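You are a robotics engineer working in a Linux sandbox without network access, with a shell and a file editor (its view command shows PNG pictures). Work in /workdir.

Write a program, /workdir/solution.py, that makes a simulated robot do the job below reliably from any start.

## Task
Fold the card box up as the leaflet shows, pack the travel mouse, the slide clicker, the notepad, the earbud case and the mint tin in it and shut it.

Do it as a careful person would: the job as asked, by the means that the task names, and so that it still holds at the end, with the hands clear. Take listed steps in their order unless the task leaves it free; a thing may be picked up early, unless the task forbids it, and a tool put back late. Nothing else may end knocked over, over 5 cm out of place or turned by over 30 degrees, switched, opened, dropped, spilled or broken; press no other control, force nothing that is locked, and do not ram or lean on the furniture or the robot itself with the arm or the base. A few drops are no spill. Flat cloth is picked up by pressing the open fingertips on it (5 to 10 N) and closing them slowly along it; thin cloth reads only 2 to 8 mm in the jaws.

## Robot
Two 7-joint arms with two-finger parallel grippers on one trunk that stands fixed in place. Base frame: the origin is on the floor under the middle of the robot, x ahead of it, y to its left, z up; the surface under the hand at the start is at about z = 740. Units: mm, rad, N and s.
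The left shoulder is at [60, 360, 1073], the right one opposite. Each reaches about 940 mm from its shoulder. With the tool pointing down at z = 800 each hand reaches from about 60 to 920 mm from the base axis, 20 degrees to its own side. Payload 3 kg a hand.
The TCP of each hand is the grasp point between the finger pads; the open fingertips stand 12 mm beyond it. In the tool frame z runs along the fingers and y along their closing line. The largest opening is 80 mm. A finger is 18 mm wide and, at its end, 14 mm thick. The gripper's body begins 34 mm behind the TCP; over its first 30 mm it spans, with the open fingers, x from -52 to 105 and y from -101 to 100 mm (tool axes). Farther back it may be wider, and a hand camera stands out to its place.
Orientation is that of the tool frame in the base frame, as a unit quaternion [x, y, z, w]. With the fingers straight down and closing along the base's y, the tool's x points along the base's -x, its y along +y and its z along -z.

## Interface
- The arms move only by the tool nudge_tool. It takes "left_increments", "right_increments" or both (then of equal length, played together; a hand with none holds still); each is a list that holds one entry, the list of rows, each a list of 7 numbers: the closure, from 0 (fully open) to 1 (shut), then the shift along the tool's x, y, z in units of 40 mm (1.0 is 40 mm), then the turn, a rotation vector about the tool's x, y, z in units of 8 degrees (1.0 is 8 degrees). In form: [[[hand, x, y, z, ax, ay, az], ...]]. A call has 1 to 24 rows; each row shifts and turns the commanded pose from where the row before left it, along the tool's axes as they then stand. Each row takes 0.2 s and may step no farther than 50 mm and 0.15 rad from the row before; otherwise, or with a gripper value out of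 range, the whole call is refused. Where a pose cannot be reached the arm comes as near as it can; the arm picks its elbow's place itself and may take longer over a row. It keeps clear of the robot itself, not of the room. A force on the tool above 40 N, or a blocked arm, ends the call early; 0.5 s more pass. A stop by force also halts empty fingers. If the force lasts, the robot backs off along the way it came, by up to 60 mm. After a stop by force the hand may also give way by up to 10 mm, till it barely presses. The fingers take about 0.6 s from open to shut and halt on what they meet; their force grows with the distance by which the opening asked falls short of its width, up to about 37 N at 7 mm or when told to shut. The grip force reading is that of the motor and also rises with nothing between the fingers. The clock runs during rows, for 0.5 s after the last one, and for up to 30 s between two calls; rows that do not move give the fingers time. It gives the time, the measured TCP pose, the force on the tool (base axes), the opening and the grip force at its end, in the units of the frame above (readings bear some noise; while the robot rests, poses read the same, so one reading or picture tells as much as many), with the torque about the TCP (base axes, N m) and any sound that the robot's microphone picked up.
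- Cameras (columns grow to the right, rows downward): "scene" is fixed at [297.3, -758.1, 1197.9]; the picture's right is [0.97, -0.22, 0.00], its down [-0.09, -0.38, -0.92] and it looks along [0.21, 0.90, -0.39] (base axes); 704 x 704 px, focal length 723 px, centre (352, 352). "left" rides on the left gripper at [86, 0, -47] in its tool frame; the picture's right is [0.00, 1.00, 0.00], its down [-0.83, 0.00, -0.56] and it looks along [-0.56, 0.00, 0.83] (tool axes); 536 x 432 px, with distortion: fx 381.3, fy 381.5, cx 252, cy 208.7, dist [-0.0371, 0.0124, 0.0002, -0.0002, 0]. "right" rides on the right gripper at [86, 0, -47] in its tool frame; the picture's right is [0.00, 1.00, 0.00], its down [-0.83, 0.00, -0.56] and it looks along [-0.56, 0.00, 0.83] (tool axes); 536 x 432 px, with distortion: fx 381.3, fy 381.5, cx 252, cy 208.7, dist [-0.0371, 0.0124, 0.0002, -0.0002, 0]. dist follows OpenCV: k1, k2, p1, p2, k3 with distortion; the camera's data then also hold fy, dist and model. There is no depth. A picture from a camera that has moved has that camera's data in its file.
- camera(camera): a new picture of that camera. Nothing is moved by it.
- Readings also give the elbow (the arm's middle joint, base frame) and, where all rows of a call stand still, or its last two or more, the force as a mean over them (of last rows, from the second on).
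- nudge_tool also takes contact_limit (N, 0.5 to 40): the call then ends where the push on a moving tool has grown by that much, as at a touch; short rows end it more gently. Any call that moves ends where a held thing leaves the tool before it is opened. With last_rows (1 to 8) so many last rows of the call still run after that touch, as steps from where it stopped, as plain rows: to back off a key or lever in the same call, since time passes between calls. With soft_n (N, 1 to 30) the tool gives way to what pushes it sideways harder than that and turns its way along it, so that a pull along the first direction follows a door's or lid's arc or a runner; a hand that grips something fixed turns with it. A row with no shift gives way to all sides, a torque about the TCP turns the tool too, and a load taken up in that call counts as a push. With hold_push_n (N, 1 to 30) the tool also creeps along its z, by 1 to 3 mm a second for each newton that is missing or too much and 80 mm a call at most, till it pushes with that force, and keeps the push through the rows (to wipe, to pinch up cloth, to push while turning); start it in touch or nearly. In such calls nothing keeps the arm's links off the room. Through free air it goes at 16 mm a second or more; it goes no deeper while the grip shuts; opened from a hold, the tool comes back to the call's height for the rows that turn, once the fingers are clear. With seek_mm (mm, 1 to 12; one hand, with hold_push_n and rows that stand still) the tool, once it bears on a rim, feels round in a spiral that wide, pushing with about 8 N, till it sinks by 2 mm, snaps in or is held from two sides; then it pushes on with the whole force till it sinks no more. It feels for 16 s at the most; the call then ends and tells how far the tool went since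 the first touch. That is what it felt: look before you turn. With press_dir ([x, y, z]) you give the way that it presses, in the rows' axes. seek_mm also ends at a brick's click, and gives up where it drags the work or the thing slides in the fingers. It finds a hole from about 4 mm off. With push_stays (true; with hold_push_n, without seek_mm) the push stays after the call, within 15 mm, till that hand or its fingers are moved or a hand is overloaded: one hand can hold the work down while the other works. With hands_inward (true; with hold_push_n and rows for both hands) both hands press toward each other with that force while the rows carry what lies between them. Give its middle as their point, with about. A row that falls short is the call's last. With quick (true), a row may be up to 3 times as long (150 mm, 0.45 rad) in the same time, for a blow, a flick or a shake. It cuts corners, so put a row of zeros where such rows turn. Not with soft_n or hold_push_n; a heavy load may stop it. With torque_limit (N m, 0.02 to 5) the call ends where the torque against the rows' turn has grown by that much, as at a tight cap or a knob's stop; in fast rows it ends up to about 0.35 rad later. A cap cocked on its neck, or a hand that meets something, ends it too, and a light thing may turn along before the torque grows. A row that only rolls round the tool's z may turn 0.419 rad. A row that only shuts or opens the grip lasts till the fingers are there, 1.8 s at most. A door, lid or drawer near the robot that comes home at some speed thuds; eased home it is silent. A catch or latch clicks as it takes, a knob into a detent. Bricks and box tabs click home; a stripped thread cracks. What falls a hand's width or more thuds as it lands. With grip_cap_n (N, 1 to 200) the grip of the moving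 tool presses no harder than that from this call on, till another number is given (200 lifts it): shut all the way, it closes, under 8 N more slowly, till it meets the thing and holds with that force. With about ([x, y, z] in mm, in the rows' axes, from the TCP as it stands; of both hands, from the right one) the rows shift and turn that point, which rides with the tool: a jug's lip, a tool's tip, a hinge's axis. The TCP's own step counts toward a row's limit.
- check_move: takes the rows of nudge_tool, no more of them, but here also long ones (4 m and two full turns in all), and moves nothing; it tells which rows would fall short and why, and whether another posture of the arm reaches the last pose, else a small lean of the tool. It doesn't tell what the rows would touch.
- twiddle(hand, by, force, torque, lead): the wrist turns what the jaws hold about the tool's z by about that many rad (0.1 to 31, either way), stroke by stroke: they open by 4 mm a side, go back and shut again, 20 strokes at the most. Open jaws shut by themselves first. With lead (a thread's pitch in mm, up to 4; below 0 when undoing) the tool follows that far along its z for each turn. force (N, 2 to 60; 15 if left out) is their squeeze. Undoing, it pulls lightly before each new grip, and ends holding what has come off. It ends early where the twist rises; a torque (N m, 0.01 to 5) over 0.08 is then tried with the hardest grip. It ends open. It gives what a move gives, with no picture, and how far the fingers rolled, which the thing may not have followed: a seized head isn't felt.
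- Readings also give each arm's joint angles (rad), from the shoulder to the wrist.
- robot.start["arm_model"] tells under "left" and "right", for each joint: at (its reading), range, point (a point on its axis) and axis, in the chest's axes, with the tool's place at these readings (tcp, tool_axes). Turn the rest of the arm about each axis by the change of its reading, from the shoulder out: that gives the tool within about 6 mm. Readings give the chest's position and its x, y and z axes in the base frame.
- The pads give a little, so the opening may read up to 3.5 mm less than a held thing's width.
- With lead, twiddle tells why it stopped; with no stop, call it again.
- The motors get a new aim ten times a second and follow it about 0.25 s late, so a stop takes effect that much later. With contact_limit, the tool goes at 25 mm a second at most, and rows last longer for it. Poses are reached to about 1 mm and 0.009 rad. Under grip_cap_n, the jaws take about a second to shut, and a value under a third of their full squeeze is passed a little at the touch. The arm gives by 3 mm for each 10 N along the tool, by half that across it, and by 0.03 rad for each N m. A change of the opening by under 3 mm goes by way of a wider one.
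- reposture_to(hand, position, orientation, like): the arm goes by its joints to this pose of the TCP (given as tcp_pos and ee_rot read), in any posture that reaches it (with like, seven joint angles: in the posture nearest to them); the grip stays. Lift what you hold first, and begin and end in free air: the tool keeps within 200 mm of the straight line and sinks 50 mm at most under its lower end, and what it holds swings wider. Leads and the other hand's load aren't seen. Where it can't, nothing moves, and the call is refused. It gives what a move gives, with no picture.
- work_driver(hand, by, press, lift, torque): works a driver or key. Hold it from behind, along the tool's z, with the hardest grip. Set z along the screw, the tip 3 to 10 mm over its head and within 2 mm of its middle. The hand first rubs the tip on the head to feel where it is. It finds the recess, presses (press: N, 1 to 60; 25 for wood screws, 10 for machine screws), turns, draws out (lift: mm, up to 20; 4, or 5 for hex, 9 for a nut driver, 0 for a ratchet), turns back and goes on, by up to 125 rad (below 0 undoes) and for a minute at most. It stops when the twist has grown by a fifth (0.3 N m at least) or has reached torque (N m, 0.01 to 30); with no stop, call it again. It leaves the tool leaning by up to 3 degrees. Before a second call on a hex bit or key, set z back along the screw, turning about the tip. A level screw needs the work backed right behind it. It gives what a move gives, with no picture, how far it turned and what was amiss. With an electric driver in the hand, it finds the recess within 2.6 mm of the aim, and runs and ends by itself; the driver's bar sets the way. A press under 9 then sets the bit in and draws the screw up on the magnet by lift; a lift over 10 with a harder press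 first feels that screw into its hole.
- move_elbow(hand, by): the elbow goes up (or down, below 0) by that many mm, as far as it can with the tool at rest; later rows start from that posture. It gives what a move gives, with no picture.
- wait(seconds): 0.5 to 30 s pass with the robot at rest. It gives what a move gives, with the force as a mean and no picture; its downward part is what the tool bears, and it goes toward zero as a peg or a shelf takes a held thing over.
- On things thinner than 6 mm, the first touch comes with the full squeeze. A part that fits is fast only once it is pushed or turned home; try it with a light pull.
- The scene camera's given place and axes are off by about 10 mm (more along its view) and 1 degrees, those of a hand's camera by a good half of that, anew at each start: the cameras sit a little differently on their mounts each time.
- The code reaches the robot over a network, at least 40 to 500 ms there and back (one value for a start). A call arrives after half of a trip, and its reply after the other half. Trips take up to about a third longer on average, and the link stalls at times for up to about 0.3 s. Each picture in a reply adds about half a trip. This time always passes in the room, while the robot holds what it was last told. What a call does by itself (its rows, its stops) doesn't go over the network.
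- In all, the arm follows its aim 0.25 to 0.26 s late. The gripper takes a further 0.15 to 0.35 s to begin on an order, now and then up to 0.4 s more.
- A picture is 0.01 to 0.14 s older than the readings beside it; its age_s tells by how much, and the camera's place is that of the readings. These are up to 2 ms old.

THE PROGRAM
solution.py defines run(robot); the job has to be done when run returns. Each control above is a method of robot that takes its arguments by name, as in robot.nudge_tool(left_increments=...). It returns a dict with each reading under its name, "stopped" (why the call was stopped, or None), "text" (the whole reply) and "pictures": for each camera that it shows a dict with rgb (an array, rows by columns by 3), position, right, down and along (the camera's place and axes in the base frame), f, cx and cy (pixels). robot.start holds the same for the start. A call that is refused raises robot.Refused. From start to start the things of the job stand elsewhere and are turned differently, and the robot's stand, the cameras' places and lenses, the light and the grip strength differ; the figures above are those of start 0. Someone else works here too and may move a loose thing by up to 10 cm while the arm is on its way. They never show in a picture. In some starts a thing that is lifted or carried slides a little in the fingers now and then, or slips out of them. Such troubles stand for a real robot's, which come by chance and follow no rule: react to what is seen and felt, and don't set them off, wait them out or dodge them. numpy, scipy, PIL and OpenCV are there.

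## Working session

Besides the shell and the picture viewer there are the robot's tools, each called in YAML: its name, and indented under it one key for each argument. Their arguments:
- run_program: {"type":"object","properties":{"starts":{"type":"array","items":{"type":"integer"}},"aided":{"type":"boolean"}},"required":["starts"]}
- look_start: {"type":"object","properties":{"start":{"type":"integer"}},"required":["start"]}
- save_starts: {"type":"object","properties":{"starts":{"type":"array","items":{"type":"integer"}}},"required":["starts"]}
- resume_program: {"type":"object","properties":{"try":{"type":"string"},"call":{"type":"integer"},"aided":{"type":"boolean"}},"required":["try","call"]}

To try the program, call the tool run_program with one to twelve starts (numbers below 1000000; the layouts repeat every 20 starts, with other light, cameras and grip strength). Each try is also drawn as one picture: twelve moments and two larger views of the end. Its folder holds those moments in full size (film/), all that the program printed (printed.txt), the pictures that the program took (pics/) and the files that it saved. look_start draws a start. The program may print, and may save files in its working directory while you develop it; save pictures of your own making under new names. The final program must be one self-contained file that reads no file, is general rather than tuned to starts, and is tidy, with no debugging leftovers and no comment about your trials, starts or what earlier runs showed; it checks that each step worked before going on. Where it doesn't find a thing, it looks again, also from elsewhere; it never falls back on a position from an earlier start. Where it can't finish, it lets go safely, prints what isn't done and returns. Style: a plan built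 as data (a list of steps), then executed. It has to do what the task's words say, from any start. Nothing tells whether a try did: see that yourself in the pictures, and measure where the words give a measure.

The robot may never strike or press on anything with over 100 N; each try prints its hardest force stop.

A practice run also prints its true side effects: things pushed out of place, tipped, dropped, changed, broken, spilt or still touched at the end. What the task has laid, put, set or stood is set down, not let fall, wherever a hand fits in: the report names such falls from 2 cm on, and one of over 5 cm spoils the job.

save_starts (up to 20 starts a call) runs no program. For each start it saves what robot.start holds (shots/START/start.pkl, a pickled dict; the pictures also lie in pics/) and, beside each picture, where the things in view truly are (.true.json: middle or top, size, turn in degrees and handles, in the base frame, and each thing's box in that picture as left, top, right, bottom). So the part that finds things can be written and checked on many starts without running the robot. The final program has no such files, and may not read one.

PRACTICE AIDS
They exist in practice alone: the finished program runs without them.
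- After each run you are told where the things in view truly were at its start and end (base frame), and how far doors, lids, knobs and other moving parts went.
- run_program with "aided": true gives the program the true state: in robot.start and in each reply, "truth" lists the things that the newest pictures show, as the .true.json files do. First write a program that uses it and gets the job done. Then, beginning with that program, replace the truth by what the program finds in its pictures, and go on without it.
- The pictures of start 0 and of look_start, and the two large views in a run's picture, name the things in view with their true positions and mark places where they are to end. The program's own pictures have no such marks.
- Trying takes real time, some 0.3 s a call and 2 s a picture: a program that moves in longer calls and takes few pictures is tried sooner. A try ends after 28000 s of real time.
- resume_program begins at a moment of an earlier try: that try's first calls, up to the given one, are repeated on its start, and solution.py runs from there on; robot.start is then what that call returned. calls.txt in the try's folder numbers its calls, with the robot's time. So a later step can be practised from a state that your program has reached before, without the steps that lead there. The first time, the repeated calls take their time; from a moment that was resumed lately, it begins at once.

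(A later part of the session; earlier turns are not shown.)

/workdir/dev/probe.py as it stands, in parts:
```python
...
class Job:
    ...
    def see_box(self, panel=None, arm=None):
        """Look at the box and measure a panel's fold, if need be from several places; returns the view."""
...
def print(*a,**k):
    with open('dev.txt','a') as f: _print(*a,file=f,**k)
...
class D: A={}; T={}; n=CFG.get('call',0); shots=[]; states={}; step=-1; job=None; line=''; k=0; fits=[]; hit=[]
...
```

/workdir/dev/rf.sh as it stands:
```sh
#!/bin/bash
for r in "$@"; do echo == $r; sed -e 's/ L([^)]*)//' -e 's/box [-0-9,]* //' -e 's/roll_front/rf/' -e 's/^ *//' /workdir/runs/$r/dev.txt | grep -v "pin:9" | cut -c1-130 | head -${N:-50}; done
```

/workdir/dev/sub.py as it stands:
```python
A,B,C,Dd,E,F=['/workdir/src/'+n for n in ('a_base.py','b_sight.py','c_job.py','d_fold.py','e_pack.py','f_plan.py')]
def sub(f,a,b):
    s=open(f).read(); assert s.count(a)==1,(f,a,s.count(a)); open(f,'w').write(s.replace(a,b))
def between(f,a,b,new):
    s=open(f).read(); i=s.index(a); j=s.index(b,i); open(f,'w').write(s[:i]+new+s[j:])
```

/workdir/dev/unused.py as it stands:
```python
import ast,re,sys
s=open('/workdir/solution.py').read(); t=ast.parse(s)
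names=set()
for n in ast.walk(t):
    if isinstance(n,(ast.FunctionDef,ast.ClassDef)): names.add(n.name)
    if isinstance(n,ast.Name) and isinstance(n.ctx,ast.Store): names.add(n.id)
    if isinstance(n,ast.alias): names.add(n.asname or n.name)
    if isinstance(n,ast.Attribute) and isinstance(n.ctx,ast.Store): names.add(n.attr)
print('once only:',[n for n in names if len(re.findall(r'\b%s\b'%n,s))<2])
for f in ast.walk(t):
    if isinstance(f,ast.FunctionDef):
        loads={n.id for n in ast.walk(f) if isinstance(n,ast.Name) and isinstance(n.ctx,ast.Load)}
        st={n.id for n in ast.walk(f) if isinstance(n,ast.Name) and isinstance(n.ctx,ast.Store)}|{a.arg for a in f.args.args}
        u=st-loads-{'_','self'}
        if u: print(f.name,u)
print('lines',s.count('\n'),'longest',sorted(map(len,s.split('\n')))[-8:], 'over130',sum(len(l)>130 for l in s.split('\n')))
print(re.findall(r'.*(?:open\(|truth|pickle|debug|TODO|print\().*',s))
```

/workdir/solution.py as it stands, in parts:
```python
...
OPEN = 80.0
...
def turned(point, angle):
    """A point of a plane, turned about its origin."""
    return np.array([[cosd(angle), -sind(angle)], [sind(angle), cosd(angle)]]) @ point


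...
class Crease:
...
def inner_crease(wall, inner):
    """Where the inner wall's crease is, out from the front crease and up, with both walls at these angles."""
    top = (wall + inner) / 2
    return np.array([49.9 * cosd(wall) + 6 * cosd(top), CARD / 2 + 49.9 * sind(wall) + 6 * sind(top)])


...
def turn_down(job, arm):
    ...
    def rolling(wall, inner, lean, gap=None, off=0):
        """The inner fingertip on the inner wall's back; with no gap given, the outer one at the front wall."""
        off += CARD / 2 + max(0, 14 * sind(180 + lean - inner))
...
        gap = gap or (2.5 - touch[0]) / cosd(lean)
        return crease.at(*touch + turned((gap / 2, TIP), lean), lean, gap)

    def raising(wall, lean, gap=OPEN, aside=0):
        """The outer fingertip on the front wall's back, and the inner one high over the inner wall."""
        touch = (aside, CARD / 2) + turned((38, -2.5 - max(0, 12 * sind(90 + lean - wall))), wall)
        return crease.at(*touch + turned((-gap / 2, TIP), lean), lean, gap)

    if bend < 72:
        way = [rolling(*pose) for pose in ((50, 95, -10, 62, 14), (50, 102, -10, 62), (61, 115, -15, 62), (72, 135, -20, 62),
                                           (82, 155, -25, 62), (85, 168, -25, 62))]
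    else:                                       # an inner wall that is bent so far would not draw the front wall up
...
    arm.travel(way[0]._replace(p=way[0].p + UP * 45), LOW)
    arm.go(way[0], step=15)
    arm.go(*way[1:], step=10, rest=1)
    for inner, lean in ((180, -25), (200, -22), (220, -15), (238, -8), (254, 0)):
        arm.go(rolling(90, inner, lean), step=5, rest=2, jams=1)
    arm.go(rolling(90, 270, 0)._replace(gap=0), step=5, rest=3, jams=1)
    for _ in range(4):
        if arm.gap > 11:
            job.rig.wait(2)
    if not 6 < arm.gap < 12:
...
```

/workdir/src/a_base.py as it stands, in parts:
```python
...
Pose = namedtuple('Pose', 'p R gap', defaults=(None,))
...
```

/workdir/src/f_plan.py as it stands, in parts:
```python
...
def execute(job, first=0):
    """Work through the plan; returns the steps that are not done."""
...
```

```bash
cd /workdir && d=$(ls -d runs/10[5-9]* | tail -1); echo $d; ls $d; sed -e 's/ L([^)]*)//' $d/dev.txt | cut -c1-150 | sed -n 12,50p
```

```text
runs/105_start128
calls.txt
dev.txt
film
film.png
log.txt
pics
printed.txt
shots.pkl
solution.py
states.pkl
    . 239 c:2068 box -0,1,1,0,0 
    . 240 c:2068 box -0,1,2,0,0  R(-2,-91,95 F0,-0,-1 g80)
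    . 241 c:2068 box -0,1,2,0,0  R(1,-87,54 F-1,1,-0 g80)
    . 242 c:2068 box 1,2,3,0,1 FW87 nfe89 ffe89 R(1,-76,63 F1,-3,-0 g37)
    . 243 c:2068 box 1,2,3,0,1 iw79 R(1,-72,64 F2,-2,1 g34)
    . 244 c:2068 box 1,2,1,0,0 wt18 iw91 R(1,-72,56 F-1,-2,1 g32)
    . 245 c:2068 box 1,2,1,0,0 wt21 iw108 R(1,-69,44 F2,-2,3 g33)
    . 246 c:2068 box 1,2,2,0,0 FW90 wt23 iw121 R(0,-70,40 F0,2,2 g26)
    . 247 c:2068 box 1,2,2,0,0 wt32 iw125 R(1,-71,37 F-1,3,5 g20)
    . 248 c:2068 box 1,2,2,0,0 wt46 R(1,-74,35 F0,6,2 g13)
    . 250 c:2068 box 1,2,2,0,0 wt50 iw122 ns88 fs88 R(0,-74,33 F2,5,0 g13)
   ! 251 c:2068 row 1 (right hand): the held thing left the tool; the commanded 
    . 251 c:2068 box 1,2,2,0,0 wt53 R(0,-75,33 F0,-2,0 g11)
    . 252 c:2068 box 1,2,2,0,0 wt57 R(-0,-76,33 F1,4,1 g9)
    . 253 c:2068 box 1,2,2,0,0 wt59 iw120 R(-0,-76,32 F-2,1,10 g9)
    . 254 c:2068 box 1,2,2,0,0  R(0,-76,29 F-1,0,12 g9)
    . 255 c:2068 box 1,2,2,0,0  R(1,-76,23 F0,-2,13 g9)
    . 256 c:2068 box 1,2,2,0,0  R(1,-76,20 F-2,-2,18 g9)
    . 257 c:2068 box 1,2,2,0,0 wt62 iw117 R(1,-76,20 F-4,-6,26 g9)
    . 258 c:2068 box 1,2,2,0,0 wt65 iw114 R(1,-76,20 F-7,-6,30 g9)
    . 259 c:2068 box 1,2,2,0,0 wt67 R(2,-76,20 F-4,-6,29 g9)
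    . 260 c:2068 box 1,2,2,0,0 wt73 iw107 R(2,-76,19 F-5,-6,32 g10)
   ! 261 c:2068  heard: click, click
    . 262 c:2068 box 1,2,2,0,0 wt81 iw100 R(2,-76,18 F-6,-8,34 g10)
    . 264 c:2068 box 1,2,2,0,0 wt86 iw94 R(2,-76,18 F4,2,7 g10)
    . 265 c:2068 box 1,2,2,0,0 wt84 R(2,-76,18 F1,1,-0 g36)
    . 266 c:2068 box 1,2,2,0,0  R(-2,-78,84 F0,-1,-2 g36)
    . 267 c:2068 box 1,2,2,0,0  R(-1,-77,85 F0,0,-0 g36)
  see#1  0.99 0.78 0.80 0.73 0.98 0.99 moved [1 1 0] FW=90 (89) | 
end t=648 real 119 table 740.1 FW89 wt84 iw95 ns89 nfe90 nbe84 fs89 ffe90 fbe84
```

```bash
cd /workdir && cat > dev/x.py <<'E'

def extra(job):
    D.step=10; D.A={}
    b=D.T['card box']
    for a in (job.left,job.right): a.aim=Pose(a.pos,a.ori,a.gap)
    job.see_box('front wall'); print(job.box['wall top'], job.box['inner wall'])
    print(execute(job,10))
E
python3 dev/build.py from=092_start124:10 last=10 trace=10 extra=dev/x.py
```

```text
resume 092_start124 call 221 t 514.0
```

resume_program:
  try: "091_start124"
  call: 247
  aided: true

```text
start 124: the program ran to its end; ended at 661 s after 40 calls; force stops 0; side effects: none; picture: runs/106_start124/film.png
truly, at the start (base frame, mm): card box middle [561.0, 140.0, 741.0], turned 10.0 degrees; travel mouse middle [594.0, -280.0, 754.0], turned -89.0 degrees; card box inside top [560.0, 141.0, 743.0], turned 10.0 degrees; slide clicker middle [479.0, -246.0, 749.0], turned -133.0 degrees; notepad middle [767.0, -244.0, 750.0], turned -78.0 degrees; earbud case middle [742.0, -151.0, 751.0], turned 31.0 degrees; mint tin middle [600.0, -126.0, 749.0], turned 99.0 degrees; blue bag roll middle [505.0, -425.0, 822.0], turned -90.0 degrees; black bag roll middle [600.0, -425.0, 822.0], turned -90.0 degrees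; card box front wall middle [580.0, 35.0, 741.0], turned to -0.0 degrees (shut 90.0, open 0.0); card box left front ear middle [461.0, 12.0, 741.0], turned to -0.0 degrees (shut 90.0, open 0.0); card box left side middle [441.0, 118.0, 741.0], turned to 0.0 degrees (shut 90.0, open 0.0); green bag roll middle [695.0, -425.0, 822.0], turned -90.0 degrees; card box wall top middle [585.0, 8.0, 741.0], turned to -0.0 degrees (shut 90.0, open 0.0); card box inner wall middle [590.0, -19.0, 741.0], turned to 0.0 degrees (shut 90.0, open 0.0); rod middle [600.0, -513.0, 760.0], turned -90.0 degrees
truly, at the end (base frame, mm): card box middle [520.0, 62.0, 742.0], turned 1.0 degrees; travel mouse middle [594.0, -280.0, 754.0], turned -89.0 degrees; card box inside top [520.0, 64.0, 743.0], turned 1.0 degrees; slide clicker middle [479.0, -246.0, 749.0], turned -133.0 degrees; notepad middle [767.0, -244.0, 750.0], turned -78.0 degrees; earbud case middle [742.0, -151.0, 751.0], turned 31.0 degrees; mint tin middle [600.0, -126.0, 749.0], turned 99.0 degrees; card box right back ear middle [589.0, 144.0, 767.0], turned to 84.4 degrees (shut 90.0, open 0.0); blue bag roll middle [505.0, -425.0, 822.0], turned -90.0 degrees; card box wall top middle [521.0, -17.0, 791.0], turned to 80.5 degrees (shut 90.0, open 0.0); card box right side middle [617.0, 63.0, 766.0], turned to 88.8 degrees (shut 90.0, open 0.0); card box left back ear middle [450.0, 142.0, 767.0], turned to 84.3 degrees (shut 90.0, open 0.0); card box back wall middle [519.0, 168.0, 742.0], turned to -0.3 degrees (shut 90.0, open 0.0); card box inner wall middle [521.0, -13.0, 768.0], turned to 98.6 degrees (shut 90.0, open 0.0); card box left side middle [423.0, 61.0, 766.0], turned to 88.8 degrees (shut 90.0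, open 0.0); card box front wall middle [521.0, -20.0, 766.0], turned to 89.5 degrees (shut 90.0, open 0.0)
truly, parts that move: card box front wall turns from 90 (shut) to 0 (open) degrees: -0 at the start, -0 to 90.8 on the way, 89.5 at the end; card box left front ear turns from 90 (shut) to 0 (open) degrees: -0 at the start, -0 to 92.3 on the way, 89.6 at the end; card box left side turns from 90 (shut) to 0 (open) degrees: 0 at the start, 0 to 88.8 on the way, 88.8 at the end; card box wall top turns from 90 (shut) to 0 (open) degrees: -0 at the start, -0 to 81.5 on the way, 80.5 at the end; card box inner wall turns from 90 (shut) to 0 (open) degrees: 0 at the start, 0 to 122.8 on the way, 98.6 at the end; card box right back ear turns from 90 (shut) to 0 (open) degrees: 84.4 at the start, 84.4 to 84.4 on the way, 84.4 at the end; card box right side turns from 90 (shut) to 0 (open) degrees: 84.3 at the start, 84.3 to 88.8 on the way, 88.8 at the end; card box left back ear turns from 90 (shut) to 0 (open) degrees: 84.3 at the start, 84.3 to 84.3 on the way, 84.3 at the end
 step 11 hitches []
```

```bash
cd /workdir && d=$(ls -d runs/10[5-9]* | tail -1); echo $d; sed -e 's/ L([^)]*)//' $d/dev.txt | grep -v pin: | cut -c1-130 | head -60
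```

```text
runs/106_start124
  see#0  0.97 0.83 0.69 0.98 0.74 0.72 moved [-3 -1  0] FW=53 (49) | FW49 wt8 iw34 ns82 nfe86 nbe84 fs84 ffe86 fbe84
11.792124101208222 26.120096915804417
10 roll the inner wall in call 224 t=576 box [520  62   1]
    . 225 roll_front:1307 box 0,-0,2,0,0 
    . 230 roll_front:1309 box 0,-0,1,0,0 
    . 232 turn_down:1292 box 0,-0,2,0,0  R(-1,-177,86 F0,-0,-0 g62)
    . 233 turn_down:1293 box 0,-0,1,0,0 FW90 wt16 iw60 nfe91 ffe91 R(-2,-87,62 F1,-0,2 g62)
    . 234 turn_down:1295 box 0,-0,1,0,0 wt19 iw70 ffe93 R(-1,-73,60 F-0,-2,4 g43)
    . 235 turn_down:1295 box 0,-0,1,0,0 wt22 iw89 ffe90 R(-1,-72,50 F1,2,4 g41)
    . 236 turn_down:1295 box 0,-0,1,0,0 iw107 nfe89 R(-1,-71,44 F-1,2,5 g35)
    . 237 turn_down:1295 box 0,-0,2,-1,0 wt26 iw114 R(-1,-71,41 F-0,6,8 g28)
    . 238 turn_down:1295 box 0,-0,2,-1,0 wt32 iw118 R(-1,-73,40 F-1,6,12 g22)
    . 239 turn_down:1296 box 0,-0,2,-1,0 wt56 iw123 R(-1,-79,34 F-1,6,7 g9)
    . 240 roll_front:1313 box 0,-0,3,-1,0 wt50 R(-2,-77,34 F1,4,0 g12)
    . 241 roll_front:1314 box 0,-0,2,-1,0 wt56 R(-2,-78,34 F-2,2,0 g10)
    . 242 roll_front:1317 box 0,-0,2,-1,0 wt60 iw120 R(-2,-79,32 F-3,5,8 g9)
    . 243 roll_front:1317 box 0,-0,2,-1,0  R(-0,-79,26 F-2,4,9 g9)
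    . 244 roll_front:1317 box 0,-0,2,-1,0  R(-0,-79,22 F1,6,10 g9)
    . 245 roll_front:1317 box 0,-0,2,-1,0  R(-0,-79,21 F-1,1,17 g9)
    . 246 roll_front:1317 box 0,-0,2,-1,0 wt63 iw117 R(0,-79,20 F-5,1,26 g9)
    . 247 roll_front:1317 box 0,-0,2,-1,0 wt67 iw112 R(0,-79,20 F-7,1,30 g9)
    . 248 roll_front:1317 box 0,-0,2,-1,0 wt74 iw106 R(1,-79,19 F-7,-2,32 g10)
    . 249 roll_front:1317 box 0,-0,2,0,0 wt80 iw100 R(1,-79,19 F-8,-2,32 g10)
   ! 250 roll_front:1317  heard: click, click
    . 250 roll_front:1317 box 0,-0,2,0,0  R(1,-79,19 F-7,-2,34 g10)
    . 253 roll_front:1321 box 1,-0,2,0,0  R(2,-79,18 F2,3,12 g10)
    . 254 roll_front:1324 box 1,-0,2,0,0 iw99 R(2,-78,19 F-0,0,2 g36)
    . 255 roll_front:1325 box 1,-0,2,0,0  R(-1,-83,80 F0,-0,-2 g36)
    . 256 roll_front:1326 box 0,-0,2,0,0  R(-0,-82,80 F-1,-0,-0 g36)
  see#1  0.98 0.82 0.83 0.98 0.65 0.98 moved [ 1 -1  0] FW=92 (90) | ns89 fs89
end t=660 real 109 table 740.1 FW90 wt80 iw99 ns89 nfe90 nbe84 fs89 ffe90 fbe84
```

```bash
cd /workdir && for d in runs/08[0-5]_* runs/08[89]_* runs/090_*; do [ -f $d/dev.txt ] && echo "$(basename $d) $(grep -A8 '^10 roll' $d/dev.txt | grep -m1 'FW=' | sed 's/.*|//' | grep -o 'wt[0-9]* iw[0-9]*') -> $(grep '^end' $d/dev.txt | grep -o 'FW[0-9]* wt[0-9]* iw[0-9]* bw[-0-9]* l[0-9]*')"; done | tail -50
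```

```text
081_start23 wt83 iw96 -> FW90 wt88 iw92 bw87 l92
081_start24 wt84 iw95 -> FW90 wt89 iw92 bw87 l92
081_start26 wt86 iw93 -> FW90 wt89 iw91 bw88 l93
081_start27 wt84 iw96 -> FW90 wt88 iw92 bw87 l93
081_start28 wt83 iw96 -> FW90 wt88 iw92 bw87 l92
081_start35  -> 
081_start36 wt13 iw48 -> FW90 wt89 iw92 bw87 l92
081_start37 wt82 iw98 -> FW90 wt88 iw92 bw87 l93
081_start38 wt87 iw92 -> FW90 wt88 iw92 bw87 l92
081_start41 wt82 iw97 -> FW90 wt89 iw92 bw87 l92
081_start49 wt84 iw95 -> FW90 wt88 iw92 bw87 l92
082_start35 wt84 iw95 -> FW90 wt88 iw92 bw87 l92
082_start40 wt84 iw96 -> FW90 wt88 iw92 bw87 l92
082_start43 wt35 iw70 -> FW90 wt89 iw92 bw87 l93
082_start45 wt86 iw93 -> FW90 wt90 iw91 bw88 l94
082_start46 wt85 iw94 -> FW90 wt80 iw99 bw42 l
082_start47 wt82 iw97 -> FW90 wt90 iw91 bw87 l92
082_start55 wt82 iw97 -> FW90 wt89 iw92 bw88 l92
082_start56 wt83 iw96 -> FW90 wt88 iw92 bw88 l93
082_start59 wt82 iw98 -> FW90 wt88 iw93 bw87 l92
082_start72 wt84 iw95 -> FW90 wt88 iw92 bw88 l92
083_start35  -> FW89 wt83 iw96 bw37 l
084_start44 wt81 iw98 -> FW90 wt89 iw91 bw87 l93
084_start48 wt87 iw93 -> FW90 wt88 iw92 bw88 l92
084_start50 wt88 iw91 -> FW89 wt83 iw96 bw41 l
084_start51 wt88 iw92 -> FW90 wt88 iw92 bw87 l93
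084_start53 wt81 iw98 -> FW90 wt89 iw91 bw87 l92
084_start54 wt83 iw96 -> FW90 wt89 iw92 bw87 l92
084_start57 wt81 iw98 -> FW90 wt82 iw98 bw38 l
084_start58 wt84 iw95 -> FW90 wt82 iw98 bw41 l
084_start60 wt12 iw68 -> 
084_start61 wt83 iw96 -> FW90 wt89 iw91 bw87 l93
084_start62 wt86 iw93 -> FW90 wt82 iw97 bw42 l
084_start66 wt34 iw70 -> FW90 wt88 iw92 bw87 l92
085_start60  -> 
088_start45 wt87 iw92 -> FW90 wt88 iw92 bw87 l92
088_start47 wt81 iw98 -> FW90 wt89 iw91 bw87 l93
088_start50 wt82 iw97 -> FW89 wt86 iw93 bw38 l
088_start57 wt86 iw93 -> FW90 wt88 iw92 bw87 l92
088_start58 wt83 iw96 -> FW90 wt80 iw99 bw41 l
088_start60 wt85 iw94 -> FW89 wt84 iw95 bw39 l
088_start62 wt86 iw94 -> FW90 wt89 iw92 bw87 l92
088_start72 wt84 iw95 -> FW90 wt88 iw92 bw87 l92
089_start50 wt86 iw94 -> 
089_start58 wt84 iw95 -> FW90 wt89 iw92 bw87 l92
089_start60 wt88 iw91 -> FW90 wt89 iw92 bw87 l92
089_start65 wt86 iw93 -> FW90 wt89 iw92 bw88 l92
089_start67 wt84 iw95 -> FW90 wt89 iw92 bw87 l93
089_start69 wt12 iw43 -> FW90 wt90 iw91 bw87 l92
090_start50  -> 
```

```bash
cd /workdir && python3 - <<'E'
exec(open('/workdir/dev/sub.py').read())
sub(Dd,"""        touch = inner_crease(wall, inner) + turned((24 if bend > 58 and inner < 210 else 32, -off), inner)
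""","""        reach = 24 if bend > 58 and inner < 210 else 32         # a wall that is bent already slips off the fingertip sooner
        touch = inner_crease(wall, inner) + turned((reach, -off), inner)
""")
sub(Dd,"""        way = [raising(*pose) for pose in ((start, -20, OPEN, 12), (start, -20), (72, -28), (90, -35), (90, -35, 60), (90, -40, 36))]
""","""        way = [raising(*pose) for pose in ((start, -20, OPEN, 12), (start, -20), (72, -28), (90, -35), (90, -35, 60),
                                           (90, -40, 36))]
""")
E
python3 dev/build.py final && python3 dev/unused.py; cp solution.py dev/final_107.py; rm -rf dev/src_107; cp -r src dev/src_107; awk 'length>128' solution.py | wc -l; wc -l solution.py
```

```text
once only: ['__setitem__', '__getitem__']
faces {'eye'}
lines 1948 longest [125, 125, 126, 126, 127, 128, 128, 128] over130 0
['def footprint(solid, scale=1.0):', '    points = [footprint(solid, scale) for other, solid in job.things.items() if other != name for scale in (1, 0.6, 0.2)]', '    points += [footprint(roll) - UP * depth for roll in job.rolls for depth in range(0, 151, 25)]', '    behind = start + way * (np.min((frame.local(footprint(solid)) - start) @ way) - FINGER) + UP * GRIP_HEIGHT', '    X, Y, _ = job.box.frame.local(footprint(solid)).T', "            print(f'{PLAN[index].title}: {hitch}')", "    print('Not done: ' + '; '.join(step.title for step in undone) if undone else 'The box is packed and shut.')"]
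0
1948 solution.py
```

run_program:
  starts: [132,133,134,135,136,137,138,139,140,141,144,148]

```text
start 132: the program ran to its end; ended at 1448 s after 639 calls; force stops 0; side effects: none; picture: runs/107_start132/film.png
truly, at the start (base frame, mm): card box middle [441.0, 241.0, 741.0], turned 15.0 degrees; travel mouse middle [337.0, -82.0, 754.0], turned -136.0 degrees; card box inside top [441.0, 243.0, 743.0], turned 15.0 degrees; slide clicker middle [501.0, -197.0, 749.0], turned -113.0 degrees; notepad middle [504.0, 13.0, 750.0], turned 161.0 degrees; earbud case middle [408.0, 13.0, 751.0], turned 2.0 degrees; mint tin middle [294.0, 25.0, 749.0], turned -91.0 degrees; green bag roll middle [545.0, -275.0, 822.0], turned -90.0 degrees; black bag roll middle [450.0, -275.0, 822.0], turned -90.0 degrees; blue bag roll middle [355.0, -275.0, 822.0], turned -90.0 degrees; card box right side middle [559.0, 272.0, 741.0], turned to 0.0 degrees (shut 90.0, open 0.0); card box front wall middle [468.0, 138.0, 741.0], turned to -0.0 degrees (shut 90.0, open 0.0); card box right front ear middle [586.0, 168.0, 741.0], turned to -0.0 degrees (shut 90.0, open 0.0); card box wall top middle [476.0, 111.0, 741.0], turned to -0.0 degrees (shut 90.0, open 0.0); box leaflet middle [719.0, 137.0, 873.0], turned -97.0 degrees; card box inner wall middle [483.0, 85.0, 741.0], turned to 0.0 degrees (shut 90.0, open 0.0)
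truly, at the end (base frame, mm): card box middle [398.0, 201.0, 741.0], turned -1.0 degrees; blue bag roll middle [355.0, -275.0, 822.0], turned -90.0 degrees; black bag roll middle [450.0, -275.0, 822.0], turned -90.0 degrees; green bag roll middle [545.0, -275.0, 822.0], turned -90.0 degrees; rod middle [450.0, -364.0, 760.0], turned -90.0 degrees; rod middle [450.0, -404.0, 760.0], turned -90.0 degrees; rod rest middle [450.0, -405.0, 751.0], turned 0.0 degrees; rod middle [450.0, -444.0, 760.0], turned -90.0 degrees; card box back wall middle [399.0, 284.0, 766.0], turned to 87.4 degrees (shut 90.0, open 0.0); card box lid middle [398.0, 208.0, 790.0], turned to 92.6 degrees (shut 90.0, open 0.0); card box right side middle [494.0, 199.0, 766.0], turned to 89.2 degrees (shut 90.0, open 0.0); card box left lid wing middle [306.0, 206.0, 772.0], turned to 89.9 degrees (shut 90.0, open 0.0); card box left side middle [301.0, 203.0, 766.0], turned to 89.2 degrees (shut 90.0, open 0.0); dispenser base middle [460.0, -620.0, 752.0], turned -90.0 degrees
truly, parts that move: card box right side turns from 90 (shut) to 0 (open) degrees: 0 at the start, 0 to 146.2 on the way, 89.2 at the end; card box front wall turns from 90 (shut) to 0 (open) degrees: -0 at the start, -0.8 to 91.2 on the way, 89.5 at the end; card box right front ear turns from 90 (shut) to 0 (open) degrees: -0 at the start, -22.8 to 149 on the way, 89.6 at the end; card box wall top turns from 90 (shut) to 0 (open) degrees: -0 at the start, -0.1 to 88.8 on the way, 88.8 at the end; card box inner wall turns from 90 (shut) to 0 (open) degrees: 0 at the start, 0 to 124.2 on the way, 91.7 at the end; card box back wall turns from 90 (shut) to 0 (open) degrees: -0 at the start, -1.1 to 90.5 on the way, 87.4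 at the end; card box right back ear turns from 90 (shut) to 0 (open) degrees: 0 at the start, -23.1 to 147 on the way, 89.4 at the end; card box left side turns from 90 (shut) to 0 (open) degrees: 0 at the start, 0 to 138.4 on the way, 89.2 at the end
raise the front wall: a pose is out of reach
The box is packed and shut.

start 133: the program ran to its end; ended at 1285 s after 622 calls; force stops 0; side effects: none; picture: runs/107_start133/film.png
truly, at the start (base frame, mm): card box middle [496.0, 119.0, 741.0], turned 9.0 degrees; travel mouse middle [451.0, -145.0, 754.0], turned 162.0 degrees; card box inside top [496.0, 121.0, 743.0], turned 9.0 degrees; slide clicker middle [652.0, -143.0, 749.0], turned 141.0 degrees; notepad middle [425.0, -290.0, 750.0], turned -103.0 degrees; earbud case middle [611.0, -246.0, 751.0], turned 17.0 degrees; mint tin middle [754.0, -143.0, 749.0], turned 5.0 degrees; black bag roll middle [550.0, -375.0, 822.0], turned -90.0 degrees; blue bag roll middle [455.0, -375.0, 822.0], turned -90.0 degrees; green bag roll middle [645.0, -375.0, 822.0], turned -90.0 degrees; card box right side middle [616.0, 138.0, 741.0], turned to 0.0 degrees (shut 90.0, open 0.0); card box back wall middle [480.0, 224.0, 741.0], turned to -0.0 degrees (shut 90.0, open 0.0); card box right back ear middle [599.0, 243.0, 741.0], turned to 0.0 degrees (shut 90.0, open 0.0); card box front wall middle [513.0, 14.0, 741.0], turned to -0.0 degrees (shut 90.0, open 0.0); card box right front ear middle [633.0, 32.0, 741.0], turned to -0.0 degrees (shut 90.0, open 0.0); rod middle [550.0, -464.0, 760.0], turned -90.0 degrees
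truly, at the end (base frame, mm): card box middle [459.0, 40.0, 741.0], turned 0.0 degrees; blue bag roll middle [455.0, -375.0, 822.0], turned -90.0 degrees; black bag roll middle [550.0, -375.0, 822.0], turned -90.0 degrees; green bag roll middle [645.0, -375.0, 822.0], turned -90.0 degrees; card box wall top middle [459.0, -39.0, 791.0], turned to 88.8 degrees (shut 90.0, open 0.0); card box front wall middle [459.0, -42.0, 766.0], turned to 89.5 degrees (shut 90.0, open 0.0); card box inner wall middle [459.0, -36.0, 767.0], turned to 91.7 degrees (shut 90.0, open 0.0); card box lid flap middle [459.0, -31.0, 770.0], turned to 85.5 degrees (shut 90.0, open 0.0); rod middle [550.0, -464.0, 760.0], turned -90.0 degrees; rod middle [550.0, -504.0, 760.0], turned -90.0 degrees; rod rest middle [550.0, -505.0, 751.0], turned 0.0 degrees; card box lid middle [459.0, 47.0, 790.0], turned to 92.8 degrees (shut 90.0, open 0.0); card box left lid wing middle [367.0, 44.0, 771.0], turned to 90.8 degrees (shut 90.0, open 0.0); card box left side middle [362.0, 40.0, 766.0], turned to 89.3 degrees (shut 90.0, open 0.0); rod middle [550.0, -544.0, 760.0], turned -90.0 degrees; card box right side middle [556.0, 40.0, 766.0], turned to 89.3 degrees (shut 90.0, open 0.0)
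truly, parts that move: card box right side turns from 90 (shut) to 0 (open) degrees: 0 at the start, -0.1 to 147 on the way, 89.3 at the end; card box back wall turns from 90 (shut) to 0 (open) degrees: -0 at the start, -2.9 to 90.5 on the way, 87.4 at the end; card box right back ear turns from 90 (shut) to 0 (open) degrees: 0 at the start, -25.3 to 147.6 on the way, 89.4 at the end; card box front wall turns from 90 (shut) to 0 (open) degrees: -0 at the start, -0.9 to 91.3 on the way, 89.5 at the end; card box right front ear turns from 90 (shut) to 0 (open) degrees: -0 at the start, -24.9 to 147.2 on the way, 89.6 at the end; card box wall top turns from 90 (shut) to 0 (open) degrees: -0 at the start, -0.3 to 88.8 on the way, 88.8 at the end; card box left side turns from 90 (shut) to 0 (open) degrees: 0 at the start, 0 to 142.3 on the way, 89.3 at the end; card box lid turns from 90 (shut) to 0 (open) degrees: 0 at the start, -3.8 to 92.8 on the way, 92.8 at the end
raise the far side: the far side is not between the fingers
set the near wing square: the near wing stands at only 86 degrees
The box is packed and shut.

start 134: the program ran to its end; ended at 1207 s after 589 calls; force stops 0; side effects: none; picture: runs/107_start134/film.png
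truly, at the start (base frame, mm): card box middle [583.0, 60.0, 741.0], turned 7.0 degrees; travel mouse middle [521.0, -212.0, 754.0], turned -141.0 degrees; card box inside top [582.0, 62.0, 743.0], turned 7.0 degrees; slide clicker middle [639.0, -374.0, 749.0], turned 56.0 degrees; notepad middle [619.0, -259.0, 750.0], turned 112.0 degrees; earbud case middle [711.0, -278.0, 751.0], turned -41.0 degrees; mint tin middle [721.0, -149.0, 749.0], turned -3.0 degrees; blue bag roll middle [555.0, -475.0, 822.0], turned -90.0 degrees; black bag roll middle [650.0, -475.0, 822.0], turned -90.0 degrees; card box left side middle [462.0, 45.0, 741.0], turned to 0.0 degrees (shut 90.0, open 0.0); card box left back ear middle [449.0, 150.0, 741.0], turned to 0.0 degrees (shut 90.0, open 0.0); card box left front ear middle [476.0, -61.0, 741.0], turned to -0.0 degrees (shut 90.0, open 0.0); card box back wall middle [569.0, 166.0, 741.0], turned to -0.0 degrees (shut 90.0, open 0.0); card box front wall middle [596.0, -45.0, 741.0], turned to -0.0 degrees (shut 90.0, open 0.0); card box wall top middle [599.0, -73.0, 741.0], turned to -0.0 degrees (shut 90.0, open 0.0); green bag roll middle [745.0, -475.0, 822.0], turned -90.0 degrees
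truly, at the end (base frame, mm): card box middle [558.0, 11.0, 741.0], turned 1.0 degrees; blue bag roll middle [555.0, -475.0, 822.0], turned -90.0 degrees; card box wall top middle [558.0, -67.0, 791.0], turned to 88.7 degrees (shut 90.0, open 0.0); card box front wall middle [558.0, -70.0, 766.0], turned to 89.5 degrees (shut 90.0, open 0.0); card box inner wall middle [558.0, -64.0, 767.0], turned to 91.8 degrees (shut 90.0, open 0.0); card box lid flap middle [558.0, -59.0, 768.0], turned to 84.7 degrees (shut 90.0, open 0.0); black bag roll middle [650.0, -475.0, 822.0], turned -90.0 degrees; card box left side middle [461.0, 11.0, 766.0], turned to 89.4 degrees (shut 90.0, open 0.0); card box left lid wing middle [465.0, 15.0, 770.0], turned to 88.6 degrees (shut 90.0, open 0.0); card box lid middle [558.0, 19.0, 789.0], turned to 93.5 degrees (shut 90.0, open 0.0); card box left back ear middle [488.0, 89.0, 766.0], turned to 89.4 degrees (shut 90.0, open 0.0)
truly, parts that move: card box left side turns from 90 (shut) to 0 (open) degrees: 0 at the start, 0 to 139 on the way, 89.4 at the end; card box left back ear turns from 90 (shut) to 0 (open) degrees: 0 at the start, -0.7 to 147.1 on the way, 89.4 at the end; card box left front ear turns from 90 (shut) to 0 (open) degrees: -0 at the start, -6.5 to 147.1 on the way, 89.6 at the end; card box back wall turns from 90 (shut) to 0 (open) degrees: -0 at the start, -0.7 to 90.5 on the way, 87.5 at the end; card box front wall turns from 90 (shut) to 0 (open) degrees: -0 at the start, -0.9 to 91.2 on the way, 89.5 at the end; card box wall top turns from 90 (shut) to 0 (open) degrees: -0 at the start, -0.1 to 88.7 on the way, 88.7 at the end; card box inner wall turns from 90 (shut) to 0 (open) degrees: 0 at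 the start, 0 to 121.8 on the way, 91.8 at the end; card box left lid wing turns from 90 (shut) to 0 (open) degrees: 0 at the start, 0 to 151.3 on the way, 88.6 at the end
raise the near side: the near side is not between the fingers
set the near side square: the near side stands at only 32 degrees
raise the far side: the far side is not between the fingers
The box is packed and shut.

start 135: the program ran to its end; ended at 1354 s after 648 calls; force stops 2, the hardest at 40 N; side effects: none; picture: runs/107_start135/film.png
truly, at the start (base frame, mm): card box middle [450.0, 193.0, 741.0], turned 10.0 degrees; card box inside top [450.0, 195.0, 743.0], turned 10.0 degrees; slide clicker middle [513.0, -99.0, 749.0], turned -111.0 degrees; notepad middle [592.0, -241.0, 750.0], turned -42.0 degrees; earbud case middle [409.0, -185.0, 751.0], turned -112.0 degrees; mint tin middle [505.0, -188.0, 749.0], turned 70.0 degrees; green bag roll middle [545.0, -375.0, 822.0], turned -90.0 degrees; black bag roll middle [450.0, -375.0, 822.0], turned -90.0 degrees; box leaflet middle [718.0, 141.0, 873.0], turned -92.0 degrees; card box front wall middle [469.0, 89.0, 741.0], turned to -0.0 degrees (shut 90.0, open 0.0); card box wall top middle [474.0, 61.0, 741.0], turned to -0.0 degrees (shut 90.0, open 0.0); card box right front ear middle [588.0, 109.0, 741.0], turned to -0.0 degrees (shut 90.0, open 0.0); card box inner wall middle [478.0, 34.0, 741.0], turned to -0.0 degrees (shut 90.0, open 0.0); card box right side middle [569.0, 214.0, 741.0], turned to 0.0 degrees (shut 90.0, open 0.0); card box left front ear middle [350.0, 66.0, 741.0], turned to -0.0 degrees (shut 90.0, open 0.0); blue bag roll middle [355.0, -375.0, 822.0], turned -90.0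 degrees
truly, at the end (base frame, mm): card box middle [408.0, 92.0, 741.0], turned -4.0 degrees; blue bag roll middle [355.0, -375.0, 822.0], turned -90.0 degrees; black bag roll middle [450.0, -375.0, 822.0], turned -90.0 degrees; green bag roll middle [545.0, -375.0, 822.0], turned -90.0 degrees; rod middle [450.0, -464.0, 760.0], turned -90.0 degrees; rod middle [450.0, -504.0, 760.0], turned -90.0 degrees; rod rest middle [450.0, -505.0, 751.0], turned 0.0 degrees; card box wall top middle [402.0, 13.0, 791.0], turned to 88.7 degrees (shut 90.0, open 0.0); card box front wall middle [402.0, 10.0, 766.0], turned to 89.5 degrees (shut 90.0, open 0.0); rod middle [450.0, -544.0, 760.0], turned -90.0 degrees; card box inner wall middle [402.0, 17.0, 767.0], turned to 91.8 degrees (shut 90.0, open 0.0); card box back wall middle [414.0, 174.0, 766.0], turned to 87.4 degrees (shut 90.0, open 0.0); card box left back ear middle [345.0, 175.0, 766.0], turned to 89.4 degrees (shut 90.0, open 0.0); card box lid middle [408.0, 99.0, 790.0], turned to 92.6 degrees (shut 90.0, open 0.0)
truly, parts that move: card box front wall turns from 90 (shut) to 0 (open) degrees: -0 at the start, -0.9 to 90.8 on the way, 89.5 at the end; card box wall top turns from 90 (shut) to 0 (open) degrees: -0 at the start, -0.2 to 88.7 on the way, 88.7 at the end; card box right front ear turns from 90 (shut) to 0 (open) degrees: -0 at the start, -26.2 to 148.3 on the way, 89.6 at the end; card box inner wall turns from 90 (shut) to 0 (open) degrees: -0 at the start, -0 to 123.8 on the way, 91.8 at the end; card box right side turns from 90 (shut) to 0 (open) degrees: 0 at the start, 0 to 147.4 on the way, 89.3 at the end; card box left front ear turns from 90 (shut) to 0 (open) degrees: -0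 at the start, -18.7 to 148.7 on the way, 89.6 at the end; card box left side turns from 90 (shut) to 0 (open) degrees: 0 at the start, 0 to 144.6 on the way, 89.1 at the end; card box back wall turns from 90 (shut) to 0 (open) degrees: -0 at the start, -1.7 to 90.5 on the way, 87.4 at the end
shut the lid: the lid stands at only 56 degrees
The box is packed and shut.

start 136: the program ran to its end; ended at 1303 s after 590 calls; force stops 0; side effects: none; picture: runs/107_start136/film.png
truly, at the start (base frame, mm): card box middle [500.0, 35.0, 741.0], turned 14.0 degrees; travel mouse middle [384.0, -184.0, 754.0], turned 106.0 degrees; card box inside top [499.0, 37.0, 743.0], turned 14.0 degrees; slide clicker middle [512.0, -279.0, 749.0], turned -16.0 degrees; notepad middle [465.0, -393.0, 750.0], turned 174.0 degrees; earbud case middle [385.0, -335.0, 751.0], turned -10.0 degrees; mint tin middle [651.0, -252.0, 749.0], turned 85.0 degrees; black bag roll middle [500.0, -475.0, 822.0], turned -90.0 degrees; blue bag roll middle [405.0, -475.0, 822.0], turned -90.0 degrees; green bag roll middle [595.0, -475.0, 822.0], turned -90.0 degrees; card box left side middle [382.0, 5.0, 741.0], turned to 0.0 degrees (shut 90.0, open 0.0); card box left back ear middle [356.0, 108.0, 741.0], turned to 0.0 degrees (shut 90.0, open 0.0); card box back wall middle [474.0, 138.0, 741.0], turned to -0.0 degrees (shut 90.0, open 0.0); card box left front ear middle [409.0, -99.0, 741.0], turned to -0.0 degrees (shut 90.0, open 0.0); card box left lid wing middle [341.0, 212.0, 741.0], turned to 0.0 degrees (shut 90.0, open 0.0); card box front wall middle [526.0, -68.0, 741.0], turned to -0.0 degrees (shut 90.0, open 0.0)
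truly, at the end (base frame, mm): card box middle [409.0, -10.0, 741.0], turned 0.0 degrees; blue bag roll middle [405.0, -475.0, 822.0], turned -90.0 degrees; card box wall top middle [409.0, -88.0, 791.0], turned to 89.0 degrees (shut 90.0, open 0.0); black bag roll middle [500.0, -475.0, 822.0], turned -90.0 degrees; card box front wall middle [409.0, -92.0, 766.0], turned to 89.5 degrees (shut 90.0, open 0.0); card box lid flap middle [409.0, -80.0, 772.0], turned to 86.2 degrees (shut 90.0, open 0.0); card box inner wall middle [409.0, -85.0, 767.0], turned to 91.5 degrees (shut 90.0, open 0.0); card box left front ear middle [342.0, -88.0, 766.0], turned to 89.6 degrees (shut 90.0, open 0.0); green bag roll middle [595.0, -475.0, 822.0], turned -90.0 degrees; card box lid middle [409.0, -3.0, 791.0], turned to 92.0 degrees (shut 90.0, open 0.0); card box left lid wing middle [317.0, -6.0, 772.0], turned to 88.0 degrees (shut 90.0, open 0.0); card box left side middle [313.0, -10.0, 766.0], turned to 89.2 degrees (shut 90.0, open 0.0); card box right side middle [506.0, -10.0, 766.0], turned to 89.2 degrees (shut 90.0, open 0.0); rod middle [500.0, -564.0, 760.0], turned -90.0 degrees; card box back wall middle [409.0, 73.0, 766.0], turned to 87.3 degrees (shut 90.0, open 0.0); rod middle [500.0, -604.0, 760.0], turned -90.0 degrees
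truly, parts that move: card box left side turns from 90 (shut) to 0 (open) degrees: 0 at the start, 0 to 147.5 on the way, 89.2 at the end; card box left back ear turns from 90 (shut) to 0 (open) degrees: 0 at the start, -10.8 to 147.5 on the way, 89.4 at the end; card box back wall turns from 90 (shut) to 0 (open) degrees: -0 at the start, -0.7 to 90.5 on the way, 87.3 at the end; card box left front ear turns from 90 (shut) to 0 (open) degrees: -0 at the start, -26.6 to 146.6 on the way, 89.6 at the end; card box left lid wing turns from 90 (shut) to 0 (open) degrees: 0 at the start, 0 to 150.3 on the way, 88 at the end; card box front wall turns from 90 (shut) to 0 (open) degrees: -0 at the start, -0.8 to 91.4 on the way, 89.5 at the end; card box lid turns from 90 (shut) to 0 (open) degrees: 0 at the start, -3.8 to 92.2 on the way, 92 at the end; card box inner wall turns from 90 (shut) to 0 (open) degrees: 0 at the start, -0.1 to 123.4 on the way, 91.5 at the end
The box is packed and shut.

start 137: the program ran to its end; ended at 1332 s after 633 calls; force stops 0; side effects: none; picture: runs/107_start137/film.png
truly, at the start (base frame, mm): card box middle [457.0, 159.0, 741.0], turned -7.0 degrees; travel mouse middle [429.0, -83.0, 754.0], turned -99.0 degrees; card box inside top [457.0, 161.0, 743.0], turned -7.0 degrees; slide clicker middle [423.0, -185.0, 749.0], turned -140.0 degrees; notepad middle [569.0, -290.0, 750.0], turned -67.0 degrees; earbud case middle [399.0, -297.0, 751.0], turned -124.0 degrees; mint tin middle [581.0, -70.0, 749.0], turned 57.0 degrees; blue bag roll middle [405.0, -375.0, 822.0], turned -90.0 degrees; black bag roll middle [500.0, -375.0, 822.0], turned -90.0 degrees; green bag roll middle [595.0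, -375.0, 822.0], turned -90.0 degrees; rod middle [500.0, -464.0, 760.0], turned -90.0 degrees; box leaflet middle [766.0, 181.0, 873.0], turned -89.0 degrees; rod middle [500.0, -504.0, 760.0], turned -90.0 degrees; rod rest middle [500.0, -505.0, 751.0], turned 0.0 degrees; card box right side middle [577.0, 145.0, 741.0], turned to 0.0 degrees (shut 90.0, open 0.0); card box right front ear middle [565.0, 39.0, 741.0], turned to -0.0 degrees (shut 90.0, open 0.0)
truly, at the end (base frame, mm): card box middle [417.0, 116.0, 741.0], turned 0.0 degrees; blue bag roll middle [405.0, -375.0, 822.0], turned -90.0 degrees; black bag roll middle [500.0, -375.0, 822.0], turned -90.0 degrees; green bag roll middle [595.0, -375.0, 822.0], turned -90.0 degrees; rod middle [500.0, -464.0, 760.0], turned -90.0 degrees; rod middle [500.0, -504.0, 760.0], turned -90.0 degrees; rod rest middle [500.0, -505.0, 751.0], turned 0.0 degrees; card box wall top middle [417.0, 38.0, 791.0], turned to 88.4 degrees (shut 90.0, open 0.0); rod middle [500.0, -544.0, 760.0], turned -90.0 degrees; card box front wall middle [417.0, 35.0, 766.0], turned to 89.5 degrees (shut 90.0, open 0.0); card box inner wall middle [417.0, 41.0, 767.0], turned to 92.1 degrees (shut 90.0, open 0.0); card box back wall middle [417.0, 199.0, 766.0], turned to 87.3 degrees (shut 90.0, open 0.0); card box left back ear middle [348.0, 195.0, 766.0], turned to 89.4 degrees (shut 90.0, open 0.0)
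truly, parts that move: card box right side turns from 90 (shut) to 0 (open) degrees: 0 at the start, 0 to 147.5 on the way, 89.2 at the end; card box right front ear turns from 90 (shut) to 0 (open) degrees: -0 at the start, -26.3 to 148.6 on the way, 89.6 at the end; card box right back ear turns from 90 (shut) to 0 (open) degrees: 0 at the start, -26.6 to 148 on the way, 89.4 at the end; card box front wall turns from 90 (shut) to 0 (open) degrees: -0 at the start, -0.7 to 90.6 on the way, 89.5 at the end; card box wall top turns from 90 (shut) to 0 (open) degrees: -0 at the start, -0.2 to 88.4 on the way, 88.4 at the end; card box back wall turns from 90 (shut) to 0 (open) degrees: -0 at the start, -1.7 to 90.5 on the way, 87.3 at the end; card box lid turns from 90 (shut) to 0 (open) degrees: 0 at the start, -4 to 92 on the way, 92 at the end; card box left back ear turns from 90 (shut) to 0 (open) degrees: 0 at the start, -10.6 to 147.3 on the way, 89.4 at the end
shut the lid: the lid stands at only 53 degrees
The box is packed and shut.

start 138: the program ran to its end; ended at 1496 s after 642 calls; force stops 0; side effects: none; picture: runs/107_start138/film.png
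truly, at the start (base frame, mm): card box middle [594.0, 66.0, 741.0], turned 23.0 degrees; travel mouse middle [533.0, -205.0, 754.0], turned 46.0 degrees; card box inside top [593.0, 68.0, 743.0], turned 23.0 degrees; slide clicker middle [564.0, -334.0, 749.0], turned 49.0 degrees; notepad middle [777.0, -332.0, 750.0], turned -76.0 degrees; earbud case middle [697.0, -255.0, 751.0], turned -102.0 degrees; mint tin middle [780.0, -240.0, 749.0], turned 33.0 degrees; card box left side middle [482.0, 19.0, 741.0], turned to 0.0 degrees (shut 90.0, open 0.0); card box left back ear middle [441.0, 116.0, 741.0], turned to 0.0 degrees (shut 90.0, open 0.0); card box back wall middle [552.0, 164.0, 741.0], turned to 0.0 degrees (shut 90.0, open 0.0); card box left front ear middle [524.0, -80.0, 741.0], turned to -0.0 degrees (shut 90.0, open 0.0); blue bag roll middle [505.0, -475.0, 822.0], turned -90.0 degrees; card box left lid wing middle [409.0, 217.0, 741.0], turned to 0.0 degrees (shut 90.0, open 0.0); card box front wall middle [635.0, -31.0, 741.0], turned to -0.0 degrees (shut 90.0, open 0.0); card box lid middle [512.0, 257.0, 741.0], turned to 0.0 degrees (shut 90.0, open 0.0); card box wall top middle [646.0, -57.0, 741.0], turned to 0.0 degrees (shut 90.0, open 0.0)
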